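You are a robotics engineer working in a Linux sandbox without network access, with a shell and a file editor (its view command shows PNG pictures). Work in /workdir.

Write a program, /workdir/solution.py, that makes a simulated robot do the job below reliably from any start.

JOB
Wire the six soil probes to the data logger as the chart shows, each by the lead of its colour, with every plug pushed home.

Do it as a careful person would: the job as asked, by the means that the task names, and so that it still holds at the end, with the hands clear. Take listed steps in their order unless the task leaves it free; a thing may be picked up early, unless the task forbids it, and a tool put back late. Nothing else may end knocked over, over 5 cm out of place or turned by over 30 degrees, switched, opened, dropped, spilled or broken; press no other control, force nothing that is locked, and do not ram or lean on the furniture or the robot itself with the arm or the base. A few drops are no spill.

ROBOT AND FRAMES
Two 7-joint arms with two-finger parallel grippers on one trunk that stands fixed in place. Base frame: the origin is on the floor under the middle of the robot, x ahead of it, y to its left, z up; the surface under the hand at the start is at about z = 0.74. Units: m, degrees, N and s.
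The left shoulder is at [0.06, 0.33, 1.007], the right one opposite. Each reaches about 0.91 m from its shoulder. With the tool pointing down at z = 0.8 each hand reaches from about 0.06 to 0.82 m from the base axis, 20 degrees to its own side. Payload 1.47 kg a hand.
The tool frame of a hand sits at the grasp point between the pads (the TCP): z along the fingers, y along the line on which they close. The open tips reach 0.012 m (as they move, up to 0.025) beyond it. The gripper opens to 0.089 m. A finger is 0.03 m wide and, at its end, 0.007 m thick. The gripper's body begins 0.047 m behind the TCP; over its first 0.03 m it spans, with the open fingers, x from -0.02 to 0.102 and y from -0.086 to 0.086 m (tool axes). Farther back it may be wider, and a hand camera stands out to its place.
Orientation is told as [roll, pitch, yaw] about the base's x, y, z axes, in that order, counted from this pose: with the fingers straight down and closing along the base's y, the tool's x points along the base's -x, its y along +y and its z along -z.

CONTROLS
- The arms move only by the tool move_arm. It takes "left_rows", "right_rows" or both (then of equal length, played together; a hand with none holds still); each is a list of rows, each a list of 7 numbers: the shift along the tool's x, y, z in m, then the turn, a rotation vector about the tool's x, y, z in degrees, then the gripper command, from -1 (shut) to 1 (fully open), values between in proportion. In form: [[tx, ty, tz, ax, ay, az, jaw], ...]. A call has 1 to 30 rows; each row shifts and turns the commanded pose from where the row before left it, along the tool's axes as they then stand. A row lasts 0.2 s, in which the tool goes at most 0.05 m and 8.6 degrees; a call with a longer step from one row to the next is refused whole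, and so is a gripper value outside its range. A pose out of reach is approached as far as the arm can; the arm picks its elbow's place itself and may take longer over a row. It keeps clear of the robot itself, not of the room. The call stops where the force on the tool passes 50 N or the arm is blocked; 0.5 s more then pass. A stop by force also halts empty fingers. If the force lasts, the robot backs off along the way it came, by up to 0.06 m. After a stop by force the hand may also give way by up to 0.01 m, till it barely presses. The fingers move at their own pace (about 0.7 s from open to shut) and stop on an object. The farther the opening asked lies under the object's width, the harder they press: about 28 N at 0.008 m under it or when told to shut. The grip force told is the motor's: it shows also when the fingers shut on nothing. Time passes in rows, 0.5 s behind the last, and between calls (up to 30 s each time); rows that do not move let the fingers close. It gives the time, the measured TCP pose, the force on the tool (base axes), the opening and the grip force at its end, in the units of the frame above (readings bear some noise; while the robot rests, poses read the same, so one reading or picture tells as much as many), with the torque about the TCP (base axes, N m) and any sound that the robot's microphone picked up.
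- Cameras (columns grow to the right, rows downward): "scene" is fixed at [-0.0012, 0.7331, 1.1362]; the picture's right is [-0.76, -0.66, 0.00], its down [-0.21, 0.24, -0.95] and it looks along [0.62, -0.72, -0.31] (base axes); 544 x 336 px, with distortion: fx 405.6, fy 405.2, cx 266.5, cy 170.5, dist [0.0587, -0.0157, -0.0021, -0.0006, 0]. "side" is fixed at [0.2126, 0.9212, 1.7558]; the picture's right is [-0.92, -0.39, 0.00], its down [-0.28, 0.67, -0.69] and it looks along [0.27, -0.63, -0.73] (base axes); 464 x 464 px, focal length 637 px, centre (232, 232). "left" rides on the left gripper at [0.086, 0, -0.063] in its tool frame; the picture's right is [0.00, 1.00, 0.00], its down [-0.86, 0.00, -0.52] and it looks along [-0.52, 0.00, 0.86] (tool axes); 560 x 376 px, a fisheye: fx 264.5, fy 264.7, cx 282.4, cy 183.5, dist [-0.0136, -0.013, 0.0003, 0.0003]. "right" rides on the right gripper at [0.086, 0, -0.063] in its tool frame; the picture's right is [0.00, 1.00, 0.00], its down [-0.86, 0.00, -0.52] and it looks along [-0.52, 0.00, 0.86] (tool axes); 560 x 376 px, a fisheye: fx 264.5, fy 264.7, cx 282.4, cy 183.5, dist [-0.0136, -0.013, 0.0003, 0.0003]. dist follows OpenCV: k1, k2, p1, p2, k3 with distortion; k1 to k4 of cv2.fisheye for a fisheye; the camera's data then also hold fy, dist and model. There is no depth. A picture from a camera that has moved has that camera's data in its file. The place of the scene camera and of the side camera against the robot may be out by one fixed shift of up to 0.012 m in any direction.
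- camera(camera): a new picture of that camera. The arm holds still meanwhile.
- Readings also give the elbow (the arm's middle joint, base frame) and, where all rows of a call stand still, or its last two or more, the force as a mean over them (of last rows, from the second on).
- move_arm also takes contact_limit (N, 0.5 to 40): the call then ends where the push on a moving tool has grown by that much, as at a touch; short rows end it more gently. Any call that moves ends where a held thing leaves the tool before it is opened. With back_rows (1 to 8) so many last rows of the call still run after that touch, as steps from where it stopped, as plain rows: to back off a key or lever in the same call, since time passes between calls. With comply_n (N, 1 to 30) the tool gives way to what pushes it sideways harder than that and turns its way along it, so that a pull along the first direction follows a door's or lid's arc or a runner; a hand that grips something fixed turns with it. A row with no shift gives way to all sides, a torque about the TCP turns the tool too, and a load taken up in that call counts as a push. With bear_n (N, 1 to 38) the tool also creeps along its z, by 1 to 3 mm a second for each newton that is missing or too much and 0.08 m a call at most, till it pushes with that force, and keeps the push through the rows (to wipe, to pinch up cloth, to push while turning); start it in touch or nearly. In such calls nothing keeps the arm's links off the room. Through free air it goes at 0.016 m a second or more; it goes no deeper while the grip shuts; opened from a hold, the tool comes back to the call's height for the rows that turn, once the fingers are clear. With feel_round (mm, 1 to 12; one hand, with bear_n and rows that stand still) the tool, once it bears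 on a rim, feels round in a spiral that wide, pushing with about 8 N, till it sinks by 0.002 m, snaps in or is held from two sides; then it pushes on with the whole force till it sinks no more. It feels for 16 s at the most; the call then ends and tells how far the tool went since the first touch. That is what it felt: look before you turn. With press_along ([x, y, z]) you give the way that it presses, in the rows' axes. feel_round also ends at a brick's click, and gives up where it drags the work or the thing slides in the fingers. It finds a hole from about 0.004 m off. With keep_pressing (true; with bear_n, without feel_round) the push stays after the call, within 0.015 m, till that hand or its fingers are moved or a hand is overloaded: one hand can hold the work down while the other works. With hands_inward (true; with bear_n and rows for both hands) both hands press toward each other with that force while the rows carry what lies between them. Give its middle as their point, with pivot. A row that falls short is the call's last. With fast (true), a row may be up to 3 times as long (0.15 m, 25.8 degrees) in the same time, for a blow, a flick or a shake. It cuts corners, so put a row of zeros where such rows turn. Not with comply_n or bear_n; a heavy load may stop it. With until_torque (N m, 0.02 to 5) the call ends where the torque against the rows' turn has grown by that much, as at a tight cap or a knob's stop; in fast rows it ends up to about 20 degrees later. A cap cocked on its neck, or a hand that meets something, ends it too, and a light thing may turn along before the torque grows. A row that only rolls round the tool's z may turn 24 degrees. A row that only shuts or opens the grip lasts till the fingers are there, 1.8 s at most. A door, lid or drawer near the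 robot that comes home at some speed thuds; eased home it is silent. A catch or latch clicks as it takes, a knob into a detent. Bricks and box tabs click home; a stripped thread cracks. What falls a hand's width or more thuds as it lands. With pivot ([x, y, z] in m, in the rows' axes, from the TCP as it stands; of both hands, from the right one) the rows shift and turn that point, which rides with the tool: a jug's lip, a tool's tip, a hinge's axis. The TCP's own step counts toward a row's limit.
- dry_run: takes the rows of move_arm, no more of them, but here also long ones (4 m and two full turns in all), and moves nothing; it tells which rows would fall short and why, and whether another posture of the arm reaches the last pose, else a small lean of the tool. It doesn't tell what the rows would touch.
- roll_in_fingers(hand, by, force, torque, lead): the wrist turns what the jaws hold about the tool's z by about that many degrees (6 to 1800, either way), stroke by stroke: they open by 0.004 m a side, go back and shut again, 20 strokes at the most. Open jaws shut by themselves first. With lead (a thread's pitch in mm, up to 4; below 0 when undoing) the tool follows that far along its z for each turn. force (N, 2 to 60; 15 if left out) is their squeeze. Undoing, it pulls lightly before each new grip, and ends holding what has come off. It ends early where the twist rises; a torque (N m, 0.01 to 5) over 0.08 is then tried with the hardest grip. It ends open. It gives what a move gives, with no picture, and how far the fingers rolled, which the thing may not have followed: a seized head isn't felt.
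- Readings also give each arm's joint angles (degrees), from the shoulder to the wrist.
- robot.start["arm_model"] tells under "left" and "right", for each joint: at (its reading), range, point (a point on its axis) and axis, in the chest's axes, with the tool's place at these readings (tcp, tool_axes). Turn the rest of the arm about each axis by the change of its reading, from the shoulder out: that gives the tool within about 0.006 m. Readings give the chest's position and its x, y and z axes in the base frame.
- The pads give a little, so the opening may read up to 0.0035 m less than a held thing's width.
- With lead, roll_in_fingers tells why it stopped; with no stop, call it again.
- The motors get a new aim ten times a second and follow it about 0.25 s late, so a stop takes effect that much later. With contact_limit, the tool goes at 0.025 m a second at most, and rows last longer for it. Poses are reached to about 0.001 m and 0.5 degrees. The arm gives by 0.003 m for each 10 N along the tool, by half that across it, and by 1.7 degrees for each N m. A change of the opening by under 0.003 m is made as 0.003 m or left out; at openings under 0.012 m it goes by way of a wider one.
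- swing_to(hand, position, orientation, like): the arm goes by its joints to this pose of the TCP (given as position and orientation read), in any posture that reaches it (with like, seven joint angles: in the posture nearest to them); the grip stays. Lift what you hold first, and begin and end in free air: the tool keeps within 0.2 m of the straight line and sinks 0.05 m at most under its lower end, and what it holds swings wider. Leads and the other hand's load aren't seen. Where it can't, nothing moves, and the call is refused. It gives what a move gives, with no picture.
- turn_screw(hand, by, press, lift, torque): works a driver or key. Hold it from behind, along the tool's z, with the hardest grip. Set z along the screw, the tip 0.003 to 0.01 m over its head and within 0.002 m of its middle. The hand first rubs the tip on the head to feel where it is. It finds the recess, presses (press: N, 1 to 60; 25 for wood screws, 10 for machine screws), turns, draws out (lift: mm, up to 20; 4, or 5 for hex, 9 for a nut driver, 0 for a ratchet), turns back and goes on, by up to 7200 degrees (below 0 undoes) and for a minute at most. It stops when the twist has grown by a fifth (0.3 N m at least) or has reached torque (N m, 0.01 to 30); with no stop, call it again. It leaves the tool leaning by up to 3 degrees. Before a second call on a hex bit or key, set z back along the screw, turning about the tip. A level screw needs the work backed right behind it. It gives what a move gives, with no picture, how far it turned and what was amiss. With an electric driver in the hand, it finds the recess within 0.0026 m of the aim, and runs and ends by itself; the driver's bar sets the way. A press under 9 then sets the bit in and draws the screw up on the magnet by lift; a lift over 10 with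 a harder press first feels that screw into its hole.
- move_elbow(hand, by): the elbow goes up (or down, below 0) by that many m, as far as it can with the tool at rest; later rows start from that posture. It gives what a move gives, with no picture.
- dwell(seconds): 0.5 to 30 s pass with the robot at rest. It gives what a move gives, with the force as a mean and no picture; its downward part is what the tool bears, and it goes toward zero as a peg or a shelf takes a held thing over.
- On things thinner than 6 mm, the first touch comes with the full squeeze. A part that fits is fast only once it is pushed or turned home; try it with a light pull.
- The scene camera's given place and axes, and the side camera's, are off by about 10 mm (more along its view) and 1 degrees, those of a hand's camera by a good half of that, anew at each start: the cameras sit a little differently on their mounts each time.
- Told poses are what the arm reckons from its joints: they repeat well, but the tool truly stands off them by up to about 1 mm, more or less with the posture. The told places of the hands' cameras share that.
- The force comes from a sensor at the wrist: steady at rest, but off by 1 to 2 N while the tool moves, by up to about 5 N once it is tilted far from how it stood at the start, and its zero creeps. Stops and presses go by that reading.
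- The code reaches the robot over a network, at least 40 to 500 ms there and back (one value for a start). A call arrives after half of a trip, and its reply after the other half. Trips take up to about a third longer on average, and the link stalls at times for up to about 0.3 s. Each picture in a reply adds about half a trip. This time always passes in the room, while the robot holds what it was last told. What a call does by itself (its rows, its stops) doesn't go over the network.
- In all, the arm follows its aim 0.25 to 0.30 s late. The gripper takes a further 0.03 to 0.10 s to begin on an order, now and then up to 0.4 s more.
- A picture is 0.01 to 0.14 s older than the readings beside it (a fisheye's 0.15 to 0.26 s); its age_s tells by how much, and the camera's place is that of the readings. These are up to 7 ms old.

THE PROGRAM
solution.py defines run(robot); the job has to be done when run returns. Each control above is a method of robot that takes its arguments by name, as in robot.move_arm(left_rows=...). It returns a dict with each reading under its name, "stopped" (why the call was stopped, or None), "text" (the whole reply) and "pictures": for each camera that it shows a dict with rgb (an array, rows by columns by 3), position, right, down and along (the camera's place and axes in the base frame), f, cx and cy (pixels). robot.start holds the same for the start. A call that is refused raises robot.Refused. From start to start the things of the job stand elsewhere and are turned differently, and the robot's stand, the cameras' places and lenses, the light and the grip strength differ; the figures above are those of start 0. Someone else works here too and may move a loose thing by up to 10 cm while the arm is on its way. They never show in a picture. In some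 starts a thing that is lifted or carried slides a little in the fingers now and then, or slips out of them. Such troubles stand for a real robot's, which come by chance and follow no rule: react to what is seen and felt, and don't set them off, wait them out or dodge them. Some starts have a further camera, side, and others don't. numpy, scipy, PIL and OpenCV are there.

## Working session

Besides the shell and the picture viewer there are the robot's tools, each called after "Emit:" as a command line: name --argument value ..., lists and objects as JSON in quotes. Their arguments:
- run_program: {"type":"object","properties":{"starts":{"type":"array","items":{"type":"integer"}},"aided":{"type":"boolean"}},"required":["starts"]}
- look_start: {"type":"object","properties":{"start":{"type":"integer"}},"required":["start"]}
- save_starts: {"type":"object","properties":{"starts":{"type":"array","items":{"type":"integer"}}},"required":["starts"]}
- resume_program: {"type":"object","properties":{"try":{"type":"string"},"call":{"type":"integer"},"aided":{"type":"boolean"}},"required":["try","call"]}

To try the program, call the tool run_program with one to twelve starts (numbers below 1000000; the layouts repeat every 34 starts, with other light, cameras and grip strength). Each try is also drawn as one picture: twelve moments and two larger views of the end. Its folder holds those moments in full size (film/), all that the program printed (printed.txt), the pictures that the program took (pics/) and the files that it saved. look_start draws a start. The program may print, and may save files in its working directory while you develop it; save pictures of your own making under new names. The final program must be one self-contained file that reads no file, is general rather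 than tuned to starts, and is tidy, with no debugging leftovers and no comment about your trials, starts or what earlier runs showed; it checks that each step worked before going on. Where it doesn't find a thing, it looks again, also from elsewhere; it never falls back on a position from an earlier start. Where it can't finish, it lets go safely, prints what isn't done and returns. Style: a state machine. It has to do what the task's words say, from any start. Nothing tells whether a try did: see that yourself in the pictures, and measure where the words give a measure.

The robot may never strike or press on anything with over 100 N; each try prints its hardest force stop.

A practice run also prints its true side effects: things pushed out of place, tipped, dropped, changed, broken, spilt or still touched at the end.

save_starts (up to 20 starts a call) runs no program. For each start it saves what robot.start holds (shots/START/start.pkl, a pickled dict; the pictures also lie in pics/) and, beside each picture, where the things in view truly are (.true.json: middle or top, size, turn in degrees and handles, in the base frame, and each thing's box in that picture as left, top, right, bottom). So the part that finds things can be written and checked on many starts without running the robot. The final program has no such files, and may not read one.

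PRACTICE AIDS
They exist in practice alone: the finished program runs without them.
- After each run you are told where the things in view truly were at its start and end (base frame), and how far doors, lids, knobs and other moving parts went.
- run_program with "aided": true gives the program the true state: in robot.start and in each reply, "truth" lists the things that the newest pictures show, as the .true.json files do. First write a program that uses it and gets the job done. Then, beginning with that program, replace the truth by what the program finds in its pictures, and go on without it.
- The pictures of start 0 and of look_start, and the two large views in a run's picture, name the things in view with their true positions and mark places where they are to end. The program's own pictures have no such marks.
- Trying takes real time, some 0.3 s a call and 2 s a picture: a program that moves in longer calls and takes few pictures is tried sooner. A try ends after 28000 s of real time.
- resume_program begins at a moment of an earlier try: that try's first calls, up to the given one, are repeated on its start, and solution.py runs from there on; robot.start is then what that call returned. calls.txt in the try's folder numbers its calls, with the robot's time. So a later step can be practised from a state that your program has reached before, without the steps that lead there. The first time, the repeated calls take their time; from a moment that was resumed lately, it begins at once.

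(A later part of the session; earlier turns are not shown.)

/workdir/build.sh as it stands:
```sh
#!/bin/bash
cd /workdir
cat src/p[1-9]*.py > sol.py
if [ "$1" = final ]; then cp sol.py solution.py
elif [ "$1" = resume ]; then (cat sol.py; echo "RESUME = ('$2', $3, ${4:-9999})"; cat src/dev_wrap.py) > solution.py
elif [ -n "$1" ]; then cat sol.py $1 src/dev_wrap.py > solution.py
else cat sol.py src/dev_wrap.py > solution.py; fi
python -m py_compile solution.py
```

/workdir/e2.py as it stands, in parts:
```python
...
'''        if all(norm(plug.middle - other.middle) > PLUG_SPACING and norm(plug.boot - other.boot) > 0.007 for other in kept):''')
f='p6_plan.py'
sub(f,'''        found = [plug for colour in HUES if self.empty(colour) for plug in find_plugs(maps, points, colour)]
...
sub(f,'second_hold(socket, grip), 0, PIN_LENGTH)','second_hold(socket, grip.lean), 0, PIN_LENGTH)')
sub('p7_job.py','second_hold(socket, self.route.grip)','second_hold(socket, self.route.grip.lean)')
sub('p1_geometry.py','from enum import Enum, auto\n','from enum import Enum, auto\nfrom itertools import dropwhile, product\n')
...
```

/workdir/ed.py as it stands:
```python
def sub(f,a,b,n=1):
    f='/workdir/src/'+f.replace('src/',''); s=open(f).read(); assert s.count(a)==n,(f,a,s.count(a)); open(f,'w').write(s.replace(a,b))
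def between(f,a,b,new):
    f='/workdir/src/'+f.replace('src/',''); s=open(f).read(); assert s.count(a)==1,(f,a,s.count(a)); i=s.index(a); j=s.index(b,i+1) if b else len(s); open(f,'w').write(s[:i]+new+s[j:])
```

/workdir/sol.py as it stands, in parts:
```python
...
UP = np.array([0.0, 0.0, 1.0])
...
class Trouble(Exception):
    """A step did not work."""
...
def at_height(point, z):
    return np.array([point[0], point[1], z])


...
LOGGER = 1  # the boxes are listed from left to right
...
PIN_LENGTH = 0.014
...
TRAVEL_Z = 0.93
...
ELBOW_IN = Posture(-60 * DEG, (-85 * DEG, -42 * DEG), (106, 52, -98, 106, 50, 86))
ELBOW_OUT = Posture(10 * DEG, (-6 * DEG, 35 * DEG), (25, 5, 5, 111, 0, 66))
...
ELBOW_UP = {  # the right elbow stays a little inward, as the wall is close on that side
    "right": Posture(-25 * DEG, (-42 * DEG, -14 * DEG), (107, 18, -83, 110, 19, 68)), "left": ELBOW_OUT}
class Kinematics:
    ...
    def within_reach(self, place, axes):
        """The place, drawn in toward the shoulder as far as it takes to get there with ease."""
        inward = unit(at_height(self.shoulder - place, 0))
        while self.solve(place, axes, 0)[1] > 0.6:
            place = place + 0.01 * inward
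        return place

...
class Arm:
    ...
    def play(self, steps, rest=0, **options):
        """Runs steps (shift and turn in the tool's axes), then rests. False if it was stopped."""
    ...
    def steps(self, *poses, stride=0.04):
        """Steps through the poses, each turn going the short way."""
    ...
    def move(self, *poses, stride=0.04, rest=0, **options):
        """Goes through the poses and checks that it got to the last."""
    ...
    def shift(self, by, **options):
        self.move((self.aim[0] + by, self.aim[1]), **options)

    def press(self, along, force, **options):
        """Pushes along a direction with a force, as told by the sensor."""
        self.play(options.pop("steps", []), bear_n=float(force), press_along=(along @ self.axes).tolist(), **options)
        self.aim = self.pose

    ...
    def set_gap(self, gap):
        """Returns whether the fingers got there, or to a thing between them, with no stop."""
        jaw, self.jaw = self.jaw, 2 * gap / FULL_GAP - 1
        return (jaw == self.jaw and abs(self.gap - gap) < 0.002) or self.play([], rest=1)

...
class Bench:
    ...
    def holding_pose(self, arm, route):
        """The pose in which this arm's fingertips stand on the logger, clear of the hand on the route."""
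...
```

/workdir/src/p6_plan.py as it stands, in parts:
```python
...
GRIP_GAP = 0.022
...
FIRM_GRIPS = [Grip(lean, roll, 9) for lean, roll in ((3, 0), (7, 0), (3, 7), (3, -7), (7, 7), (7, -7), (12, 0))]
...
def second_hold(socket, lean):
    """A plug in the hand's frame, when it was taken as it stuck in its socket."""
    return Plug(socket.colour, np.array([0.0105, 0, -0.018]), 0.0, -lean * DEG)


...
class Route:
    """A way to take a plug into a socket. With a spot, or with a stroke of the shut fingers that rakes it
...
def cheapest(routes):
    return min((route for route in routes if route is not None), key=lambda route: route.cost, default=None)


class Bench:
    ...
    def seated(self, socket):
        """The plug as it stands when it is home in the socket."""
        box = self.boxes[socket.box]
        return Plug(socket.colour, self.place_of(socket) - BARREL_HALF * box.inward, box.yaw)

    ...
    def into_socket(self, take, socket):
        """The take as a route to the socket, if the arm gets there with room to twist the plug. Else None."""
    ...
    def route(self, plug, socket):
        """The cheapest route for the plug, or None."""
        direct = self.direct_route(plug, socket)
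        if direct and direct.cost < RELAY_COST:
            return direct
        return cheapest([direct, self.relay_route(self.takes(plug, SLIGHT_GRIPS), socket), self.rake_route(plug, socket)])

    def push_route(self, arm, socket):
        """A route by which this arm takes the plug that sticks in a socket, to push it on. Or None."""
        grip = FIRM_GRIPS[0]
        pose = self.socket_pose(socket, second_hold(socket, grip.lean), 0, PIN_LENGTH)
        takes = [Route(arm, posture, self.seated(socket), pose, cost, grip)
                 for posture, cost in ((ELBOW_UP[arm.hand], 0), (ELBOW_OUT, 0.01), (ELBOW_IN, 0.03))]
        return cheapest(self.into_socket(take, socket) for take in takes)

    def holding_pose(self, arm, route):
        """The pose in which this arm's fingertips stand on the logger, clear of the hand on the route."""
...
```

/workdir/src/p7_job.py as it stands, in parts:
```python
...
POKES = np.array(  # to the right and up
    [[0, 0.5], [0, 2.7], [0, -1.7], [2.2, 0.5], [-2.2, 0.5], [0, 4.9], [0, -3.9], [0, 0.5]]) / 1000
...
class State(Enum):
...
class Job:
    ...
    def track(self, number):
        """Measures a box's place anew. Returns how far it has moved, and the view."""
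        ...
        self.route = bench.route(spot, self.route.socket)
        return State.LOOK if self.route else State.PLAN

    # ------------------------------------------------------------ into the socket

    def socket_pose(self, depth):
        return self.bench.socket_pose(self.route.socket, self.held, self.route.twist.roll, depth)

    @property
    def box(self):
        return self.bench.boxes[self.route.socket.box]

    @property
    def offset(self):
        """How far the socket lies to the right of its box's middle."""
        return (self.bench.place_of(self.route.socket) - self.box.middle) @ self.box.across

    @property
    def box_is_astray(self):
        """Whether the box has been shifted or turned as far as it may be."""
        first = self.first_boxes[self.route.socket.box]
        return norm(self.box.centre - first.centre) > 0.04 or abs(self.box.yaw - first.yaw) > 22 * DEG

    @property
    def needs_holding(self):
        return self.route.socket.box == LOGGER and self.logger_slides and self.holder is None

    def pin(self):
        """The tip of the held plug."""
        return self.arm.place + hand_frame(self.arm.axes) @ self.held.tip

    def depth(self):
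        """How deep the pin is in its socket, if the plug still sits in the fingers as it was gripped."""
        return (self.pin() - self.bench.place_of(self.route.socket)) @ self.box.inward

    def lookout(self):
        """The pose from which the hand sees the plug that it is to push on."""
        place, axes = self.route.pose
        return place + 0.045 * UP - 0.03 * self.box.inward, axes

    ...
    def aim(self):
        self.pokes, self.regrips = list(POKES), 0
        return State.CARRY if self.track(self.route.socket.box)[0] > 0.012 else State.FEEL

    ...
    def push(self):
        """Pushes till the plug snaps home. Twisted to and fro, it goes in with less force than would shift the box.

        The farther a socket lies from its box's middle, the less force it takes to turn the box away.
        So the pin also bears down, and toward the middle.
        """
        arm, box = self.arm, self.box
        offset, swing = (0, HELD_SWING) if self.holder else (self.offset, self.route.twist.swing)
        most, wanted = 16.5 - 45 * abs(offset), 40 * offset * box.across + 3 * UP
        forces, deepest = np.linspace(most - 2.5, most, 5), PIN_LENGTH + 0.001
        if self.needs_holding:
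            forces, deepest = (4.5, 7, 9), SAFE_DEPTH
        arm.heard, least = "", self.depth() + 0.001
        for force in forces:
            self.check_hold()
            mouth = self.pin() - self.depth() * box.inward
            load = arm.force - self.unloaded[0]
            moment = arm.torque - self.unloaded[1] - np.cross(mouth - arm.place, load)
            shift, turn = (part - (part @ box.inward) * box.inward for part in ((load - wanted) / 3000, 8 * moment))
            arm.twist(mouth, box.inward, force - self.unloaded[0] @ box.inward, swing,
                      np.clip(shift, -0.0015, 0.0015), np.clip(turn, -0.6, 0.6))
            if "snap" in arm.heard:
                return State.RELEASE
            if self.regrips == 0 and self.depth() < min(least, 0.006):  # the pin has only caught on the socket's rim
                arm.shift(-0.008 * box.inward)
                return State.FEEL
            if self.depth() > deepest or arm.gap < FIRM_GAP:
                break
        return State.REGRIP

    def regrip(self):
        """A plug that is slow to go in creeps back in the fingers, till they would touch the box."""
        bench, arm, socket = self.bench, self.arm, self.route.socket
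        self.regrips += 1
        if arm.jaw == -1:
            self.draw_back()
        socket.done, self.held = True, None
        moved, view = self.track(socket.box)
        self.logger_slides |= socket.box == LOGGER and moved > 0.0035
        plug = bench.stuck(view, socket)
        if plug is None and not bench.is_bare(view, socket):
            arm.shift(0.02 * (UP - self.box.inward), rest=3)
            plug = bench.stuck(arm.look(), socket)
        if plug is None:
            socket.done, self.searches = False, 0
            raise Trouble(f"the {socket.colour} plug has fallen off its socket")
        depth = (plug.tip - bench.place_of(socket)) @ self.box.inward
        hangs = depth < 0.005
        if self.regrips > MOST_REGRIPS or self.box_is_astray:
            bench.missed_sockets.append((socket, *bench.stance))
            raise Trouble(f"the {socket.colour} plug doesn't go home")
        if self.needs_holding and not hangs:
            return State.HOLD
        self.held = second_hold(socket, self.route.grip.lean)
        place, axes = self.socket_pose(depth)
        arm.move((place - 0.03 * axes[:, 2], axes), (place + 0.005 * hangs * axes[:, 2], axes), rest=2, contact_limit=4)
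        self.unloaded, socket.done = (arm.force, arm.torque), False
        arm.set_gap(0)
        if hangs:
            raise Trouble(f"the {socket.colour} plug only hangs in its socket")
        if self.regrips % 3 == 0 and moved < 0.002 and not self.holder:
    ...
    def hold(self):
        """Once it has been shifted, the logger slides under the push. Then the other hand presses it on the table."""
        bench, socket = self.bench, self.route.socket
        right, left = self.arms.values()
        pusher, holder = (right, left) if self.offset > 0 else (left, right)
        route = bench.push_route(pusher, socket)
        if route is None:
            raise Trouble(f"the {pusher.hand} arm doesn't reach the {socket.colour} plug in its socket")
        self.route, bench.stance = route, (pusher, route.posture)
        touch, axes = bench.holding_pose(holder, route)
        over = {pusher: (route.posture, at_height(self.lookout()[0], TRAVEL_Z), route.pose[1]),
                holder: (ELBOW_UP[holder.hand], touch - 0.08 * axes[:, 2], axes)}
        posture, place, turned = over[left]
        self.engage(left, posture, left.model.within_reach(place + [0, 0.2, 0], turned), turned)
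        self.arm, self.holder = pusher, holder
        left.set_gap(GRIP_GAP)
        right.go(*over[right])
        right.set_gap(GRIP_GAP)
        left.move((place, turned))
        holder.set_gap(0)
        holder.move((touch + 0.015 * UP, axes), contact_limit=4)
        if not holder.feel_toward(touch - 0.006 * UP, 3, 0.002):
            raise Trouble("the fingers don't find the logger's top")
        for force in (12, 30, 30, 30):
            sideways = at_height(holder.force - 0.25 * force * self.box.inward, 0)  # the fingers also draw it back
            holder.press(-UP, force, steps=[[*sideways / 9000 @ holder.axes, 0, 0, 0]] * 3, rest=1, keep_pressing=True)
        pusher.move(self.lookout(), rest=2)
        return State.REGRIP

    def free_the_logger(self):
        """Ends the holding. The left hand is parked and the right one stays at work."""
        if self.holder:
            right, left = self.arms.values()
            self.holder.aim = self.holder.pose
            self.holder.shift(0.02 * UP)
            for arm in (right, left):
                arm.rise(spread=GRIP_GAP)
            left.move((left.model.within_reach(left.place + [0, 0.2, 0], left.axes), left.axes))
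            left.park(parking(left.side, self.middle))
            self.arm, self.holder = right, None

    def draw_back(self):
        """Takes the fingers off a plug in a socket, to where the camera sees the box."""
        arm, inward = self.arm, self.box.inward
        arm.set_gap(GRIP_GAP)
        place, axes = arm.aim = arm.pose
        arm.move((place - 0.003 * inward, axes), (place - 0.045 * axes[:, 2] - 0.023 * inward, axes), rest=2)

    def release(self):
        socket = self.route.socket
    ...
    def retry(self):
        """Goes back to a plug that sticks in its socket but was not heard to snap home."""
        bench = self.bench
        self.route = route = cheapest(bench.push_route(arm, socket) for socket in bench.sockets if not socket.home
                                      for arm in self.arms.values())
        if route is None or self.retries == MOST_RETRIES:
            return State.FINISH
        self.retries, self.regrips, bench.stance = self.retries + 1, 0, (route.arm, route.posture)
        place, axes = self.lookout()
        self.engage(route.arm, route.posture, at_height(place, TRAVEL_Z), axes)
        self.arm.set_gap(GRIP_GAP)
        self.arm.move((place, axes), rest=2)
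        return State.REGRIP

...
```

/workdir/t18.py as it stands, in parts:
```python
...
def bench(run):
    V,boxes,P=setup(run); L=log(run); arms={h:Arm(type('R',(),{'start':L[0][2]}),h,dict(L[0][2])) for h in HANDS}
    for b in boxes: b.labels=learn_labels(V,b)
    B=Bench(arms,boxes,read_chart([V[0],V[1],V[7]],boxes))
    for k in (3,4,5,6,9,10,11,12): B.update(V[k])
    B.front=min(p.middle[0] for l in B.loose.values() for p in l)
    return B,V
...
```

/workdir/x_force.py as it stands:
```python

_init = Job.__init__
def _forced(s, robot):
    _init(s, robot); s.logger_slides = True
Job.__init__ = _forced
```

```bash
cd /workdir && cat > e1.py <<'EOF'
from ed import *
f='p7_job.py'
sub(f,'''            self.holder.aim = self.holder.pose
            self.holder.shift(0.02 * UP)
''','''            place, axes = self.holder.aim = self.holder.pose
            self.holder.play(self.holder.steps((place + 0.02 * UP, axes)))
''')
sub(f,'''    def pin(self):
''','''    @property
    def snapped(self):
        """Whether the plug has been heard to snap home."""
        return any("snap" in arm.heard for arm in self.arms.values())

    def begin_socket(self):
        self.pokes, self.regrips = list(POKES), 0
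        for arm in self.arms.values():
            arm.heard = ""

    def pin(self):
''')
sub(f,'''        self.pokes, self.regrips = list(POKES), 0
        return State.CARRY''','''        self.begin_socket()
        return State.CARRY''')
sub(f,'''        arm.heard, least = "", self.depth() + 0.001
''','''        least = self.depth() + 0.001
''')
sub(f,'''            if "snap" in arm.heard:
''','''            if self.snapped:
''')
sub(f,'''        if arm.jaw == -1:
            self.draw_back()
        socket.done, self.held = True, None
        moved, view = self.track(socket.box)
        self.logger_slides |= socket.box == LOGGER and moved > 0.0035
''','''        self.draw_back()
        socket.done, self.held = True, None
        moved, view = self.track(socket.box)
        self.logger_slides |= socket.box == LOGGER and moved > 0.0035
        if self.snapped:
            return State.RELEASE
''')
sub(f,'''        if self.needs_holding and not hangs:
''','''        if self.holder and moved > 0.008:
            raise Trouble("the logger slides although it is held")
        if self.needs_holding and not hangs:
''')
sub(f,'''        for force in (12, 30, 30, 30):
            sideways = at_height(holder.force - 0.25 * force * self.box.inward, 0)  # the fingers also draw it back
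            holder.press(-UP, force, steps=[[*sideways / 9000 @ holder.axes, 0, 0, 0]] * 3, rest=1, keep_pressing=True)
''','''        for _ in range(7):
            force = 30 if holder.force[2] > 8 else 12
            sideways = at_height(holder.force - 0.25 * force * self.box.inward, 0)  # the fingers also draw it back
            holder.press(-UP, force, steps=[[*sideways / 9000 @ holder.axes, 0, 0, 0]] * 3, rest=1, keep_pressing=True)
            if holder.force[2] > 22 and holder.force @ self.box.inward > 3:
                break
        if holder.force[2] < 22:
            raise Trouble("the fingers don't press the logger down")
''')
sub(f,'''        arm, inward = self.arm, self.box.inward
        arm.set_gap(GRIP_GAP)
        place, axes = arm.aim = arm.pose
        arm.move((place - 0.003 * inward, axes), (place - 0.045 * axes[:, 2] - 0.023 * inward, axes), rest=2)
''','''        arm, inward = self.arm, self.box.inward
        if arm.jaw == -1:
            arm.set_gap(GRIP_GAP)
            place, axes = arm.aim = arm.pose
            arm.move((place - 0.003 * inward, axes), (place - 0.045 * axes[:, 2] - 0.023 * inward, axes), rest=2)
''')
sub(f,'''        self.retries, self.regrips, bench.stance = self.retries + 1, 0, (route.arm, route.posture)
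''','''        self.retries, bench.stance = self.retries + 1, (route.arm, route.posture)
        self.begin_socket()
''')
f='p6_plan.py'
between(f,'''        grip = FIRM_GRIPS[0]
''','''        return cheapest(self.into_socket(take, socket) for take in takes)''','''        takes = [Route(arm, posture, self.seated(socket),
                       self.socket_pose(socket, second_hold(socket, grip.lean), 0, PIN_LENGTH), cost + 0.002 * grip.lean, grip)
                 for grip in FIRM_GRIPS if grip.roll == 0
                 for posture, cost in ((ELBOW_UP[arm.hand], 0), (ELBOW_OUT, 0.01), (ELBOW_IN, 0.03))]
''')
EOF
cat ed.py; python e1.py && grep -n -A10 "def push_route" src/p6_plan.py && cat src/dev_wrap.py
```

```text
def sub(f,a,b,n=1):
    f='/workdir/src/'+f.replace('src/',''); s=open(f).read(); assert s.count(a)==n,(f,a,s.count(a)); open(f,'w').write(s.replace(a,b))
def between(f,a,b,new):
    f='/workdir/src/'+f.replace('src/',''); s=open(f).read(); assert s.count(a)==1,(f,a,s.count(a)); i=s.index(a); j=s.index(b,i+1) if b else len(s); open(f,'w').write(s[:i]+new+s[j:])
373:    def push_route(self, arm, socket):
374-        """A route by which this arm takes the plug that sticks in a socket, to push it on. Or None."""
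375-        takes = [Route(arm, posture, self.seated(socket),
376-                       self.socket_pose(socket, second_hold(socket, grip.lean), 0, PIN_LENGTH), cost + 0.002 * grip.lean, grip)
377-                 for grip in FIRM_GRIPS if grip.roll == 0
378-                 for posture, cost in ((ELBOW_UP[arm.hand], 0), (ELBOW_OUT, 0.01), (ELBOW_IN, 0.03))]
379-        return cheapest(self.into_socket(take, socket) for take in takes)
380-
381-    def holding_pose(self, arm, route):
382-        """The pose in which this arm's fingertips stand on the logger, clear of the hand on the route."""
383-        socket, box = route.socket, self.boxes[LOGGER]


# DEV ONLY
import pickle as _pickle, time as _time, contextlib as _ctx, traceback as _tb, sys as _sys
class _Logged:
    def __init__(s, robot):
        s._r = robot; s.start = robot.start; s.Refused = robot.Refused; s.log = []; s._keep('start', {}, robot.start)
    def _keep(s, name, k, r):
        c = dict(r); c['pictures'] = {h: {a: (cv2.imencode('.png', np.ascontiguousarray(b))[1] if a == 'rgb' else b) for a, b in p.items()} for h, p in (r.get('pictures') or {}).items() if h in HANDS}
        s.log.append((name, k, c))
    def __getattr__(s, name):
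        f = getattr(s._r, name)
        def call(**k):
            try: r = f(**k)
            except s._r.Refused as e:
                s.log.append((name, k, str(e))); print(f'  #{len(s.log)-1} {name} REFUSED {e}'); raise
            s._keep(name, k, r); n = len(s.log) - 1
            h = k.get('hand') or ('left' if 'left_rows' in k else 'right')
            if name == 'camera': print(f'  #{n} camera {k["camera"]}')
            elif name == 'dry_run': print(f'  #{n} dry', r['text'][:300].replace('\n', ' | '))
            else:
                extra = [l[:60] for l in r['text'].split('\n') if not l.startswith(('left_', 'right_', 'chest', 'time_s')) and 'joints allow' not in l]
                print(f'  #{n} {name[:5]} {h[0]} {len(k.get(h+"_rows", []))}', r[h+'_position'], r[h+'_orientation'], 'q', np.round(r[h+'_joint angles']).astype(int).tolist(), 'F', r[h+'_contact_force'], 'gap', r[h+'_finger_gap'], 't', r['time_s'], '>> ' + ' | '.join(extra) if extra else '')
            return r
        return call
import os as _os, zlib as _zlib, io as _io
class _P(_pickle.Pickler):
    def persistent_id(s, o):
        if isinstance(o, _Logged): return 'robot'
        if isinstance(o, dict) and 'left_position' in o: return 'readings'
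        if isinstance(o, np.ndarray) and o.dtype == float and o.ndim == 3 and o.shape[1] > 200: return ('points', o[0, 0].copy(), o.shape)
        if isinstance(o, State): return ('state', o.name)
        if isinstance(o, type) and o.__module__ == Job.__module__: return ('class', o.__name__)
class _U(_pickle.Unpickler):
    def persistent_load(s, p):
        if p == 'robot': return s.robot
        if p == 'readings': return s.readings
        if p[0] == 'state': return State[p[1]]
        if p[0] == 'class': return globals()[p[1]]
        return grid(p[1], heading(0), heading(np.pi / 2), np.arange(p[2][1]) * MAP_STEP, np.arange(p[2][0]) * MAP_STEP)
def _snap(job, state):
    _os.makedirs('snap', exist_ok=True); b = _io.BytesIO(); _P(b).dump((job, state, list((k, v) for k, v in job.arm.readings.items() if k != 'pictures')))
    open(f'snap/{len(job.arm.robot.log) - 1}.pkl', 'wb').write(_zlib.compress(b.getvalue(), 1))
def _unsnap(robot, run, call):
    u = _U(_io.BytesIO(_zlib.decompress(open(f'/workdir/runs/{run}/snap/{call}.pkl', 'rb').read()))); u.robot = robot; u.readings = {}
    job, state, items = u.load(); u.readings.update(items)
    b = job.bench; job.__dict__.setdefault('logger_slides', False); job.__dict__.setdefault('retries', 0); job.__dict__.setdefault('pokes', list(POKES))
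    for a in job.arms.values(): a.__dict__.setdefault('jammed', False); a.__dict__.setdefault('free_force', np.zeros(3))
    if b and not hasattr(b, 'all_stances'):
        b.all_stances = [(arm, posture) for arm in b.arms.values() for posture in (ELBOW_UP[arm.hand], ELBOW_IN)]; b.known_twists = {}
        for p in [*sum(b.loose.values(), []), *([job.route.plug, job.route.spot] if job.route else [])]:
            if p is not None: p.clutter = np.r_[np.zeros(len(PLUG_SPAN) - len(p.clutter)), p.clutter]
    return job, state
_step = Job.step
def _logged_step(s, state):
    r = s.route; t = _time.process_time(); np.set_printoptions(precision=4, suppress=True, linewidth=200)
    d = ''
    if state.name in ('LOOK', 'GRIP', 'RAKE') and r:
        p = r.plug; d = f"{p.colour} {p.middle} yaw {p.yaw/DEG:.0f} sc {p.score:.2f} c {r.cost:.2f} > {r.socket.box}.{r.socket.number} {r.arm.hand} sw {r.posture.swivel/DEG:.0f} grip {r.grip and tuple(vars(r.grip).values())} roll {r.twist and str(r.twist.roll)+'/'+str(r.twist.swing)}" + ('' if r.spot is None else f" spot {r.spot.middle} {r.spot.yaw/DEG:.0f}")
    if state.name == 'PLAN': d = ' '.join(f'[{b.middle[0]:.4f} {b.middle[1]:.4f} {b.middle[2]:.4f} {b.yaw/DEG:.1f}]' for b in s.bench.boxes)
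    print(' ==', state.name, d, f'(cpu {t:.0f})')
    global _job; _job = s
    _snap(s, state)
    return _step(s, state)
Job.step = _logged_step
_caught, _twist, _stuck, _track = Job.pin_is_caught, Arm.twist, Bench.stuck, Job.track
def _pin(s):
    global _job; _job = s
    d, b, o = s.depth(), s.arm.force, np.copysign(1, s.offset) * s.box.across; r = _caught(s); f = s.arm.force
    print('  depth', d, (f - b) @ o, (f - s.unloaded[0]) @ o, (s.unloaded[0] - f) @ s.box.inward); return r
def _tw(s, point, along, force, *a):
    _twist(s, point, along, force, *a); j = _job
    print('  push', force, j.depth() * 1000, (s.force - j.unloaded[0]) @ np.column_stack([j.box.inward, j.box.across, UP]))
def _st(s, view, socket):
    p = _stuck(s, view, socket); print('  seen', socket.box, socket.number, p and f'{1000 * (p.middle - s.seated(socket).middle) @ s.boxes[socket.box].inward:.1f} {p.score:.2f}'); return p
def _tr(s, n):
    global _job; _job = s
    r = _track(s, n); print('  moved', r[0]); return r
Job.pin_is_caught, Arm.twist, Bench.stuck, Job.track = _pin, _tw, _st, _tr
_run = run
if 'RESUME' in globals():
    def _run(robot):
        job, state = _unsnap(robot, *RESUME[:2]); robot.log += [robot.log[0]] * RESUME[1]; n = 0
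        while state is not State.END and n < RESUME[2]: state = job.step(state); n += 1
def run(robot):
    r = _Logged(robot); t = _time.time()
    with open('out.txt', 'w', buffering=1) as f, _ctx.redirect_stdout(f):
        try: _run(r)
        except Exception: _tb.print_exc(file=f)
    _pickle.dump(r.log, open('log.pkl', 'wb'))
    L = [l for l in open('out.txt') if not l.startswith(' ')]
    print(''.join(l for l in L if not l.startswith('Not done'))[-400:], sum(l.startswith('Not done') for l in L), 'not done', len(r.log), 'calls', round(_time.time() - t), 's')
```

```bash
cd /workdir && cat > e1.py <<'EOF'
from ed import *
f='p6_plan.py'
between(f,'''        takes = [Route(arm, posture, self.seated(socket),
''','''        return cheapest(self.into_socket(take, socket) for take in takes)''','''        poses = {grip: self.socket_pose(socket, second_hold(socket, grip.lean), 0, PIN_LENGTH)
                 for grip in FIRM_GRIPS if grip.roll == 0}
        takes = [Route(arm, posture, self.seated(socket), pose, cost + 0.002 * grip.lean, grip)
                 for grip, pose in poses.items()
                 for posture, cost in ((ELBOW_UP[arm.hand], 0), (ELBOW_OUT, 0.01), (ELBOW_IN, 0.03))]
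''')
EOF
python e1.py && ./build.sh x_force.py && python t_names.py
```

```text
undefined set()
unknown attrs {'camera', 'swing_to', 'Refused', 'move_arm'}
unused set()
long []
```

Emit:
run_program --starts '[0,8,14,25,36,7]'

```text
start 0: the program ran to its end; ended at 2151 s after 883 calls; force stops 0; side effects: none; picture: runs/082_start0/film.png
truly, at the start (base frame, m): probe lead middle [0.404, 0.375, 0.74]; probe plug middle [0.433, 0.2, 0.746], turned -166.0 degrees; probe plug middle [0.465, 0.25, 0.747], turned -176.0 degrees; probe lead middle [0.588, 0.433, 0.742]; probe plug middle [0.529, 0.284, 0.746], turned 105.0 degrees; probe plug middle [0.566, 0.274, 0.746], turned 48.0 degrees; probe lead middle [0.492, 0.281, 0.744]; probe plug middle [0.523, 0.131, 0.746], turned 22.0 degrees; probe plug middle [0.563, 0.129, 0.746], turned 23.0 degrees; probe lead middle [0.423, -0.098, 0.742]; probe plug middle [0.425, 0.063, 0.746], turned 0.0 degrees; probe plug middle [0.463, 0.058, 0.746], turned 165.0 degrees; probe lead middle [0.551, -0.173, 0.743]; probe plug middle [0.515, -0.012, 0.746], turned 10.0 degrees; probe plug middle [0.538, -0.018, 0.746], turned 9.0 degrees; probe lead middle [0.58, -0.108, 0.746]
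truly, at the end (base frame, m): probe lead middle [0.549, 0.272, 0.761]; probe plug middle [0.638, 0.435, 0.785], turned -70.0 degrees; probe plug middle [0.696, 0.164, 0.785], turned 97.0 degrees; probe lead middle [0.527, 0.272, 0.758]; probe plug middle [0.694, 0.209, 0.785], turned -95.0 degrees; probe plug middle [0.662, 0.37, 0.785], turned 112.0 degrees; probe lead middle [0.544, 0.184, 0.759]; probe plug middle [0.697, 0.074, 0.785], turned 95.0 degrees; probe plug middle [0.686, 0.304, 0.785], turned 113.0 degrees; probe lead middle [0.551, 0.021, 0.757]; probe plug middle [0.674, -0.1, 0.785], turned -97.0 degrees; probe plug middle [0.699, 0.119, 0.785], turned 73.0 degrees; probe lead middle [0.533, -0.073, 0.759]; probe plug middle [0.707, -0.016, 0.785], turned -85.0 degrees; probe plug middle [0.662, -0.169, 0.785], turned 79.0 degrees; probe lead middle [0.558, -0.089, 0.764]
REGRIP: the logger slides although it is held
GRIP: the fingers don't get the yellow plug alone
GRIP: the fingers don't get the yellow plug alone
GRIP: the fingers don't get the yellow plug alone
HOLD: the right arm doesn't reach the green plug in its socket
HOLD: the right arm doesn't reach the green plug in its socket
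HOLD: the right arm doesn't reach the green plug in its socket
 1 not done 884 calls 1539 s

start 8: the program ran to its end; ended at 2053 s after 857 calls; force stops 1, the hardest at 50 N; side effects: none; picture: runs/082_start8/film.png
truly, at the start (base frame, m): probe lead middle [0.451, 0.234, 0.743]; probe plug middle [0.444, 0.075, 0.746], turned 3.0 degrees; probe plug middle [0.48, 0.074, 0.746], turned 2.0 degrees; probe lead middle [0.478, 0.265, 0.743]; probe plug middle [0.52, 0.113, 0.747], turned -130.0 degrees; probe plug middle [0.559, 0.123, 0.746], turned 24.0 degrees; probe lead middle [0.613, 0.167, 0.742]; probe plug middle [0.586, 0.011, 0.746], turned 157.0 degrees; probe plug middle [0.624, 0.005, 0.746], turned 1.0 degrees; probe lead middle [0.492, -0.161, 0.742]; probe plug middle [0.506, -0.036, 0.746], turned 61.0 degrees; probe plug middle [0.538, -0.015, 0.746], turned -165.0 degrees; probe lead middle [0.541, -0.318, 0.742]; probe plug middle [0.505, -0.161, 0.746], turned -180.0 degrees; probe plug middle [0.543, -0.157, 0.746], turned 169.0 degrees; probe lead middle [0.638, -0.297, 0.742]
truly, at the end (base frame, m): probe lead middle [0.554, 0.131, 0.759]; probe plug middle [0.654, 0.282, 0.785], turned 101.0 degrees; probe plug middle [0.705, 0.017, 0.785], turned 98.0 degrees; probe lead middle [0.532, 0.118, 0.757]; probe plug middle [0.703, 0.062, 0.785], turned -88.0 degrees; probe plug middle [0.665, 0.213, 0.785], turned 103.0 degrees; probe lead middle [0.547, 0.01, 0.759]; probe plug middle [0.71, -0.073, 0.785], turned 94.0 degrees; probe plug middle [0.676, 0.144, 0.785], turned 100.0 degrees; probe lead middle [0.561, -0.112, 0.754]; probe plug middle [0.707, -0.028, 0.785], turned -75.0 degrees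; probe plug middle [0.683, -0.251, 0.785], turned -88.0 degrees; probe lead middle [0.551, -0.242, 0.761]; probe plug middle [0.682, -0.321, 0.785], turned 83.0 degrees; probe plug middle [0.709, -0.163, 0.784], turned 3.0 degrees; probe lead middle [0.561, -0.241, 0.766]
REGRIP: the logger slides although it is held
GRIP: the fingers don't get the purple plug alone
HOLD: the left arm was stopped on its way
GRIP: the purple plug is not held well enough to be pushed
 1 not done 858 calls 1565 s

start 14: the program ran to its end; ended at 2275 s after 1053 calls; force stops 0; side effects: none; picture: runs/082_start14/film.png
truly, at the start (base frame, m): probe lead middle [0.303, 0.159, 0.668]; probe plug middle [0.358, 0.046, 0.748], turned -121.0 degrees; probe plug middle [0.385, 0.08, 0.747], turned -132.0 degrees; probe lead middle [0.531, 0.231, 0.743]; probe plug middle [0.471, 0.083, 0.746], turned 170.0 degrees; probe plug middle [0.503, 0.072, 0.746], turned 149.0 degrees; probe lead middle [0.576, 0.255, 0.743]; probe plug middle [0.548, 0.092, 0.746], turned 1.0 degrees; probe plug middle [0.585, 0.1, 0.746], turned -14.0 degrees; probe lead middle [0.303, -0.201, 0.667]; probe plug middle [0.357, -0.087, 0.748], turned -52.0 degrees; probe plug middle [0.384, -0.121, 0.747], turned -47.0 degrees; probe lead middle [0.496, -0.186, 0.742]; probe plug middle [0.461, -0.029, 0.746], turned 13.0 degrees; probe plug middle [0.499, -0.025, 0.746], turned 178.0 degrees; probe lead middle [0.582, -0.281, 0.742]
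truly, at the end (base frame, m): probe lead middle [0.497, 0.185, 0.764]; probe plug middle [0.595, 0.337, 0.785], turned -74.0 degrees; probe plug middle [0.641, 0.074, 0.785], turned -89.0 degrees; probe lead middle [0.492, 0.153, 0.757]; probe plug middle [0.612, 0.269, 0.785], turned 111.0 degrees; probe plug middle [0.639, 0.119, 0.785], turned 95.0 degrees; probe lead middle [0.491, 0.102, 0.757]; probe plug middle [0.645, -0.016, 0.785], turned 94.0 degrees; probe plug middle [0.629, 0.201, 0.785], turned 105.0 degrees; probe lead middle [0.521, -0.142, 0.758]; probe plug middle [0.629, -0.205, 0.785], turned -84.0 degrees; probe plug middle [0.643, 0.029, 0.785], turned -87.0 degrees; probe lead middle [0.504, -0.163, 0.754]; probe plug middle [0.648, -0.106, 0.785], turned -81.0 degrees; probe plug middle [0.638, -0.274, 0.785], turned 83.0 degrees; probe lead middle [0.581, -0.157, 0.775]
REGRIP: the logger slides although it is held
GRIP: the fingers don't get the green plug alone
REGRIP: the logger slides although it is held
CARRY: the hand with the purple plug is held back
REGRIP: the logger slides although it is held
 0 not done 1054 calls 1922 s

start 25: the program ran to its end; ended at 2414 s after 1062 calls; force stops 0; side effects: none; picture: runs/082_start25/film.png
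truly, at the start (base frame, m): probe lead middle [0.442, 0.325, 0.743]; probe plug middle [0.404, 0.168, 0.746], turned 170.0 degrees; probe plug middle [0.441, 0.166, 0.746], turned -179.0 degrees; probe lead middle [0.45, 0.186, 0.742]; probe plug middle [0.441, 0.026, 0.746], turned 106.0 degrees; probe plug middle [0.479, 0.028, 0.746], turned 39.0 degrees; probe lead middle [0.565, 0.286, 0.742]; probe plug middle [0.56, 0.127, 0.746], turned 170.0 degrees; probe plug middle [0.598, 0.127, 0.746], turned 10.0 degrees; probe lead middle [0.435, -0.29, 0.743]; probe plug middle [0.389, -0.132, 0.746], turned -171.0 degrees; probe plug middle [0.431, -0.133, 0.746], turned 7.0 degrees; probe lead middle [0.585, -0.154, 0.744]; probe plug middle [0.565, 0.003, 0.746], turned 4.0 degrees; probe plug middle [0.603, 0.004, 0.746], turned 178.0 degrees; probe lead middle [0.543, -0.245, 0.742]
truly, at the end (base frame, m): probe lead middle [0.501, 0.181, 0.759]; probe plug middle [0.583, 0.335, 0.785], turned -90.0 degrees; probe plug middle [0.664, 0.074, 0.785], turned 88.0 degrees; probe lead middle [0.491, 0.152, 0.76]; probe plug middle [0.593, 0.266, 0.785], turned -100.0 degrees; probe plug middle [0.667, 0.118, 0.785], turned -95.0 degrees; probe lead middle [0.518, 0.076, 0.757]; probe plug middle [0.658, -0.016, 0.785], turned 88.0 degrees; probe plug middle [0.602, 0.196, 0.785], turned 103.0 degrees; probe lead middle [0.55, -0.153, 0.766]; probe plug middle [0.626, -0.192, 0.785], turned 79.0 degrees; probe plug middle [0.661, 0.028, 0.785], turned 85.0 degrees; probe lead middle [0.57, -0.221, 0.756]; probe plug middle [0.652, -0.106, 0.785], turned -91.0 degrees; probe plug middle [0.613, -0.261, 0.785], turned -104.0 degrees; probe lead middle [0.568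, -0.212, 0.76]
GRIP: the yellow plug is not held well enough to be pushed
REGRIP: the yellow plug has fallen off its socket
GRIP: the yellow plug has slipped in the fingers
 0 not done 1063 calls 1983 s

start 36: the program ran to its end; ended at 2291 s after 970 calls; force stops 0; side effects: none; picture: runs/082_start36/film.png
truly, at the start (base frame, m): probe lead middle [0.486, 0.359, 0.744]; probe plug middle [0.382, 0.238, 0.746], turned 153.0 degrees; probe plug middle [0.417, 0.213, 0.747], turned 171.0 degrees; probe lead middle [0.459, 0.228, 0.742]; probe plug middle [0.431, 0.065, 0.746], turned 30.0 degrees; probe plug middle [0.469, 0.072, 0.746], turned 18.0 degrees; probe lead middle [0.551, 0.283, 0.745]; probe plug middle [0.547, 0.123, 0.746], turned -1.0 degrees; probe plug middle [0.58, 0.128, 0.746], turned 7.0 degrees; probe lead middle [0.357, -0.219, 0.742]; probe plug middle [0.375, -0.059, 0.746], turned -13.0 degrees; probe plug middle [0.412, -0.068, 0.746], turned -13.0 degrees; probe lead middle [0.481, -0.295, 0.742]; probe plug middle [0.482, -0.134, 0.746], turned 3.0 degrees; probe plug middle [0.52, -0.139, 0.746], turned 150.0 degrees; probe lead middle [0.554, -0.21, 0.742]
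truly, at the end (base frame, m): probe lead middle [0.506, 0.267, 0.762]; probe plug middle [0.617, 0.394, 0.785], turned -94.0 degrees; probe plug middle [0.619, 0.123, 0.785], turned -99.0 degrees; probe lead middle [0.482, 0.238, 0.759]; probe plug middle [0.618, 0.324, 0.785], turned 103.0 degrees; probe plug middle [0.622, 0.168, 0.785], turned 86.0 degrees; probe lead middle [0.512, 0.183, 0.763]; probe plug middle [0.612, 0.034, 0.785], turned -85.0 degrees; probe plug middle [0.619, 0.254, 0.785], turned 91.0 degrees; probe lead middle [0.498, -0.042, 0.758]; probe plug middle [0.648, -0.144, 0.785], turned -65.0 degrees; probe plug middle [0.616, 0.078, 0.785], turned 40.0 degrees; probe lead middle [0.477, -0.159, 0.758]; probe plug middle [0.606, -0.057, 0.785], turned -83.0 degrees; probe plug middle [0.648, -0.214, 0.785], turned 80.0 degrees; probe lead middle [0.489, -0.158, 0.758]
GRIP: the fingers don't get the green plug alone
GRIP: the fingers don't get the green plug alone
GRIP: the fingers don't get the green plug alone
GRIP: the fingers don't get the green plug alone
GRIP: the yellow plug is not held well enough to be pushed
GRIP: the yellow plug is not held well enough to be pushed
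 0 not done 971 calls 1767 s

start 7: the program ran to its end; ended at 2474 s after 1013 calls; force stops 0; side effects: none; picture: runs/082_start7/film.png
truly, at the start (base frame, m): probe lead middle [0.457, 0.309, 0.742]; probe plug middle [0.445, 0.149, 0.746], turned 172.0 degrees; probe plug middle [0.483, 0.15, 0.746], turned 13.0 degrees; probe lead middle [0.565, 0.18, 0.742]; probe plug middle [0.508, 0.042, 0.746], turned 80.0 degrees; probe plug middle [0.539, 0.019, 0.746], turned -6.0 degrees; probe lead middle [0.618, 0.18, 0.742]; probe plug middle [0.588, 0.022, 0.746], turned 152.0 degrees; probe plug middle [0.626, 0.019, 0.746], turned 20.0 degrees; probe lead middle [0.488, -0.249, 0.742]; probe plug middle [0.422, -0.103, 0.746], turned 49.0 degrees; probe plug middle [0.458, -0.091, 0.746], turned 165.0 degrees; probe lead middle [0.548, -0.233, 0.742]; probe plug middle [0.5, -0.078, 0.746], turned 18.0 degrees; probe plug middle [0.537, -0.074, 0.746], turned 11.0 degrees; probe lead middle [0.617, -0.267, 0.744]
truly, at the end (base frame, m): probe lead middle [0.529, 0.199, 0.759]; probe plug middle [0.636, 0.349, 0.785], turned 141.0 degrees; probe plug middle [0.667, 0.074, 0.785], turned 94.0 degrees; probe lead middle [0.523, 0.202, 0.76]; probe plug middle [0.651, 0.281, 0.785], turned 179.0 degrees; probe plug middle [0.665, 0.119, 0.785], turned 96.0 degrees; probe lead middle [0.612, 0.14, 0.761]; probe plug middle [0.668, -0.016, 0.785], turned -90.0 degrees; probe plug middle [0.665, 0.212, 0.785], turned 103.0 degrees; probe lead middle [0.543, -0.09, 0.758]; probe plug middle [0.686, -0.199, 0.785], turned 78.0 degrees; probe plug middle [0.668, 0.029, 0.785], turned 67.0 degrees; probe lead middle [0.533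, -0.19, 0.756]; probe plug middle [0.677, -0.268, 0.785], turned 63.0 degrees; probe plug middle [0.673, -0.106, 0.785], turned -83.0 degrees; probe lead middle [0.544, -0.198, 0.764]
GRIP: the fingers don't get the purple plug alone
REGRIP: the logger slides although it is held
 0 not done 1014 calls 1824 s
```

```bash
cd /workdir && for s in 0 8 14 7; do echo "=== $s"; grep -n -B14 "slides although" runs/082_start$s/out.txt | grep -E "push|moved|seen|slides|== " | cut -c1-120 | head -14; done; grep -n -B14 -A3 "HOLD: the left arm was stopped" runs/082_start8/out.txt | sed -E 's/q \[([^]]*), (-?[0-9]+)\]/q7 \2/; s/move_ //; s/, / /g' | cut -c1-260
```

```text
=== 0
874- == PUSH  (cpu 71)
876-  push 14.50721720750659 12.596986498006606 [-13.8857   7.2792   4.7   ]
878-  push 15.13221720750659 13.416438674474795 [-13.5291   5.7917   4.4   ]
880-  push 15.75721720750659 15.56345295871596 [-12.0089   2.647    3.3   ]
881- == REGRIP  (cpu 71)
885-  moved 0.009126438247960533
886-  seen 1 3 -4.5 0.95
887:REGRIP: the logger slides although it is held
=== 8
521-  push 14.0 10.593683014879542 [-12.0544   2.7734   5.9   ]
523-  push 14.625 12.186518138065049 [-13.5372   1.8453   5.3   ]
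525-  push 15.25 14.805642682375789 [-13.5466   2.3452   4.2   ]
527-  push 15.875 18.37919872430153 [-13.4428   2.1471   4.1   ]
528- == REGRIP  (cpu 59)
532-  moved 0.011847328688325937
533-  seen 1 3 -4.1 0.98
534:REGRIP: the logger slides although it is held
=== 14
641- == PUSH  (cpu 65)
643-  push 13.87642675780892 11.669005584078922 [-12.3399  -3.6738   5.8   ]
645-  push 14.50142675780892 14.383411950652976 [-12.6798  -2.6518   4.1   ]
647-  push 15.12642675780892 17.297206416086677 [-13.4784  -2.6043   4.7   ]
648- == REGRIP  (cpu 65)
652-  moved 0.008295531589530955
653-  seen 1 1 -4.3 0.96
654:REGRIP: the logger slides although it is held
758- == PUSH  (cpu 74)
760-  push 16.149479587553774 9.016292988188297 [-12.467    3.8555   5.    ]
762-  push 16.774479587553774 12.130670293127515 [-12.7344   2.8714   3.3   ]
764-  push 17.399479587553774 17.479338534825043 [-12.8363   1.3749   4.1   ]
765- == REGRIP  (cpu 74)
769-  moved 0.008706710189738688
=== 7
1216- == PUSH  (cpu 121)
1218-  push 13.127459870078848 11.750074661929897 [-13.4149   2.7535   4.3   ]
1220-  push 13.752459870078848 13.979313859139435 [-14.0415   1.9741   4.4   ]
1222-  push 14.377459870078848 17.514050935245358 [-11.763   1.297   2.8  ]
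1223- == REGRIP  (cpu 121)
1227-  moved 0.009284887430649612
1228-  seen 1 4 -4.8 1.01
1229:REGRIP: the logger slides although it is held
781-  #590 r 5 [0.6506 -0.158 0.8516] [0.0 -12.1 0.6] q7 159 F [-0.1 -0.1 0.0] gap 0.0216 t 1412.8 
782-  #591 camera right
783-  moved 0.0006094082132676364
784-  seen 1 5 -4.3 1.02
785- == HOLD  (cpu 114)
786-  #592 r 14 [0.6511 -0.1581 0.9281] [0.0 -12.1 0.6] q7 162 F [0.0 -0.2 0.4] gap 0.0216 t 1418.4 
787-  #593 r 1 [0.6511 -0.1582 0.9282] [0.0 -12.1 0.6] q7 162 F [-0.1 -0.3 0.3] gap 0.0888 t 1420.1 
788-  #594 r 12 [0.3302 -0.3811 0.97] [0.0 -0.2 34.6] q7 99 F [0.3 -0.2 0.3] gap 0.0888 t 1423.6 
789-  #595 l 24 [0.7322 0.2476 0.9038] [39.1 19.8 168.5] q7 -47 F [-0.3 -0.9 0.0] gap 0.0216 t 1429.3 
790-  #596 r 1 [0.3306 -0.3822 0.9904] [0.0 -0.1 34.5] q7 99 F [0.5 -0.2 -0.3] gap 0.0888 t 1430.4 
791-  #597 swing r 0 [0.4801 -0.0805 0.9798] [0.0 0.0 -6.9] q7 -142 F [-0.1 -0.4 0.2] gap 0.0888 t 1436.3 
792-  #598 r 6 [0.6573 -0.1634 0.9301] [-0.1 -7.0 0.9] q7 -162 F [0.0 0.0 0.2] gap 0.0888 t 1438.5 
793-  #599 r 1 [0.6566 -0.1639 0.9297] [-0.2 -7.1 0.9] q7 -162 F [0.0 0.2 -0.1] gap 0.0224 t 1440.2 
794-  #600 l 5 [0.734 0.1594 0.9068] [38.5 19.9 168.6] q7 -41 F [-1.3 -0.6 0.0] gap 0.0216 t 1441.8 >> stops so far: 1 the hardest at 50 N | stopped in row 4 (left hand): the force on the tool passed i
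795:HOLD: the left arm was stopped on its way
796- == RECOVER  (cpu 114)
797-  #601 l 1 [0.7338 0.1598 0.9261] [38.6 20.0 168.8] q7 -39 F [-0.3 -1.0 -0.2] gap 0.0216 t 1442.9 >> stops so far: 1 the hardest at 50 N
798-  #602 l 6 [0.7234 0.3587 0.9273] [38.5 20.1 168.8] q7 -50 F [-0.4 -1.4 0.0] gap 0.0216 t 1445.7 >> stops so far: 1 the hardest at 50 N
```

```bash
cd /workdir && cat > e1.py <<'EOF'
from ed import *
f='p7_job.py'
sub(f,'''        touch, axes = bench.holding_pose(holder, route)
        over = {pusher: (route.posture, at_height(self.lookout()[0], TRAVEL_Z), route.pose[1]),
                holder: (ELBOW_UP[holder.hand], touch - 0.08 * axes[:, 2], axes)}
''','''        touch, axes = bench.holding_pose(holder, route)
        above = holder.model.within_reach(touch - 0.05 * axes[:, 2] + 0.07 * UP, axes)
        over = {pusher: (route.posture, at_height(self.lookout()[0], TRAVEL_Z), route.pose[1]),
                holder: (ELBOW_UP[holder.hand], above, axes)}
''')
sub(f,'''        left.move((place, turned))
''','''        left.move((place, turned), contact_limit=6)
''')
EOF
python e1.py && ./build.sh && python t_names.py && mkdir -p bak/c12b && cp src/* bak/c12b/
```

```text
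undefined set()
unknown attrs {'camera', 'Refused', 'move_arm', 'swing_to'}
unused set()
long []
```

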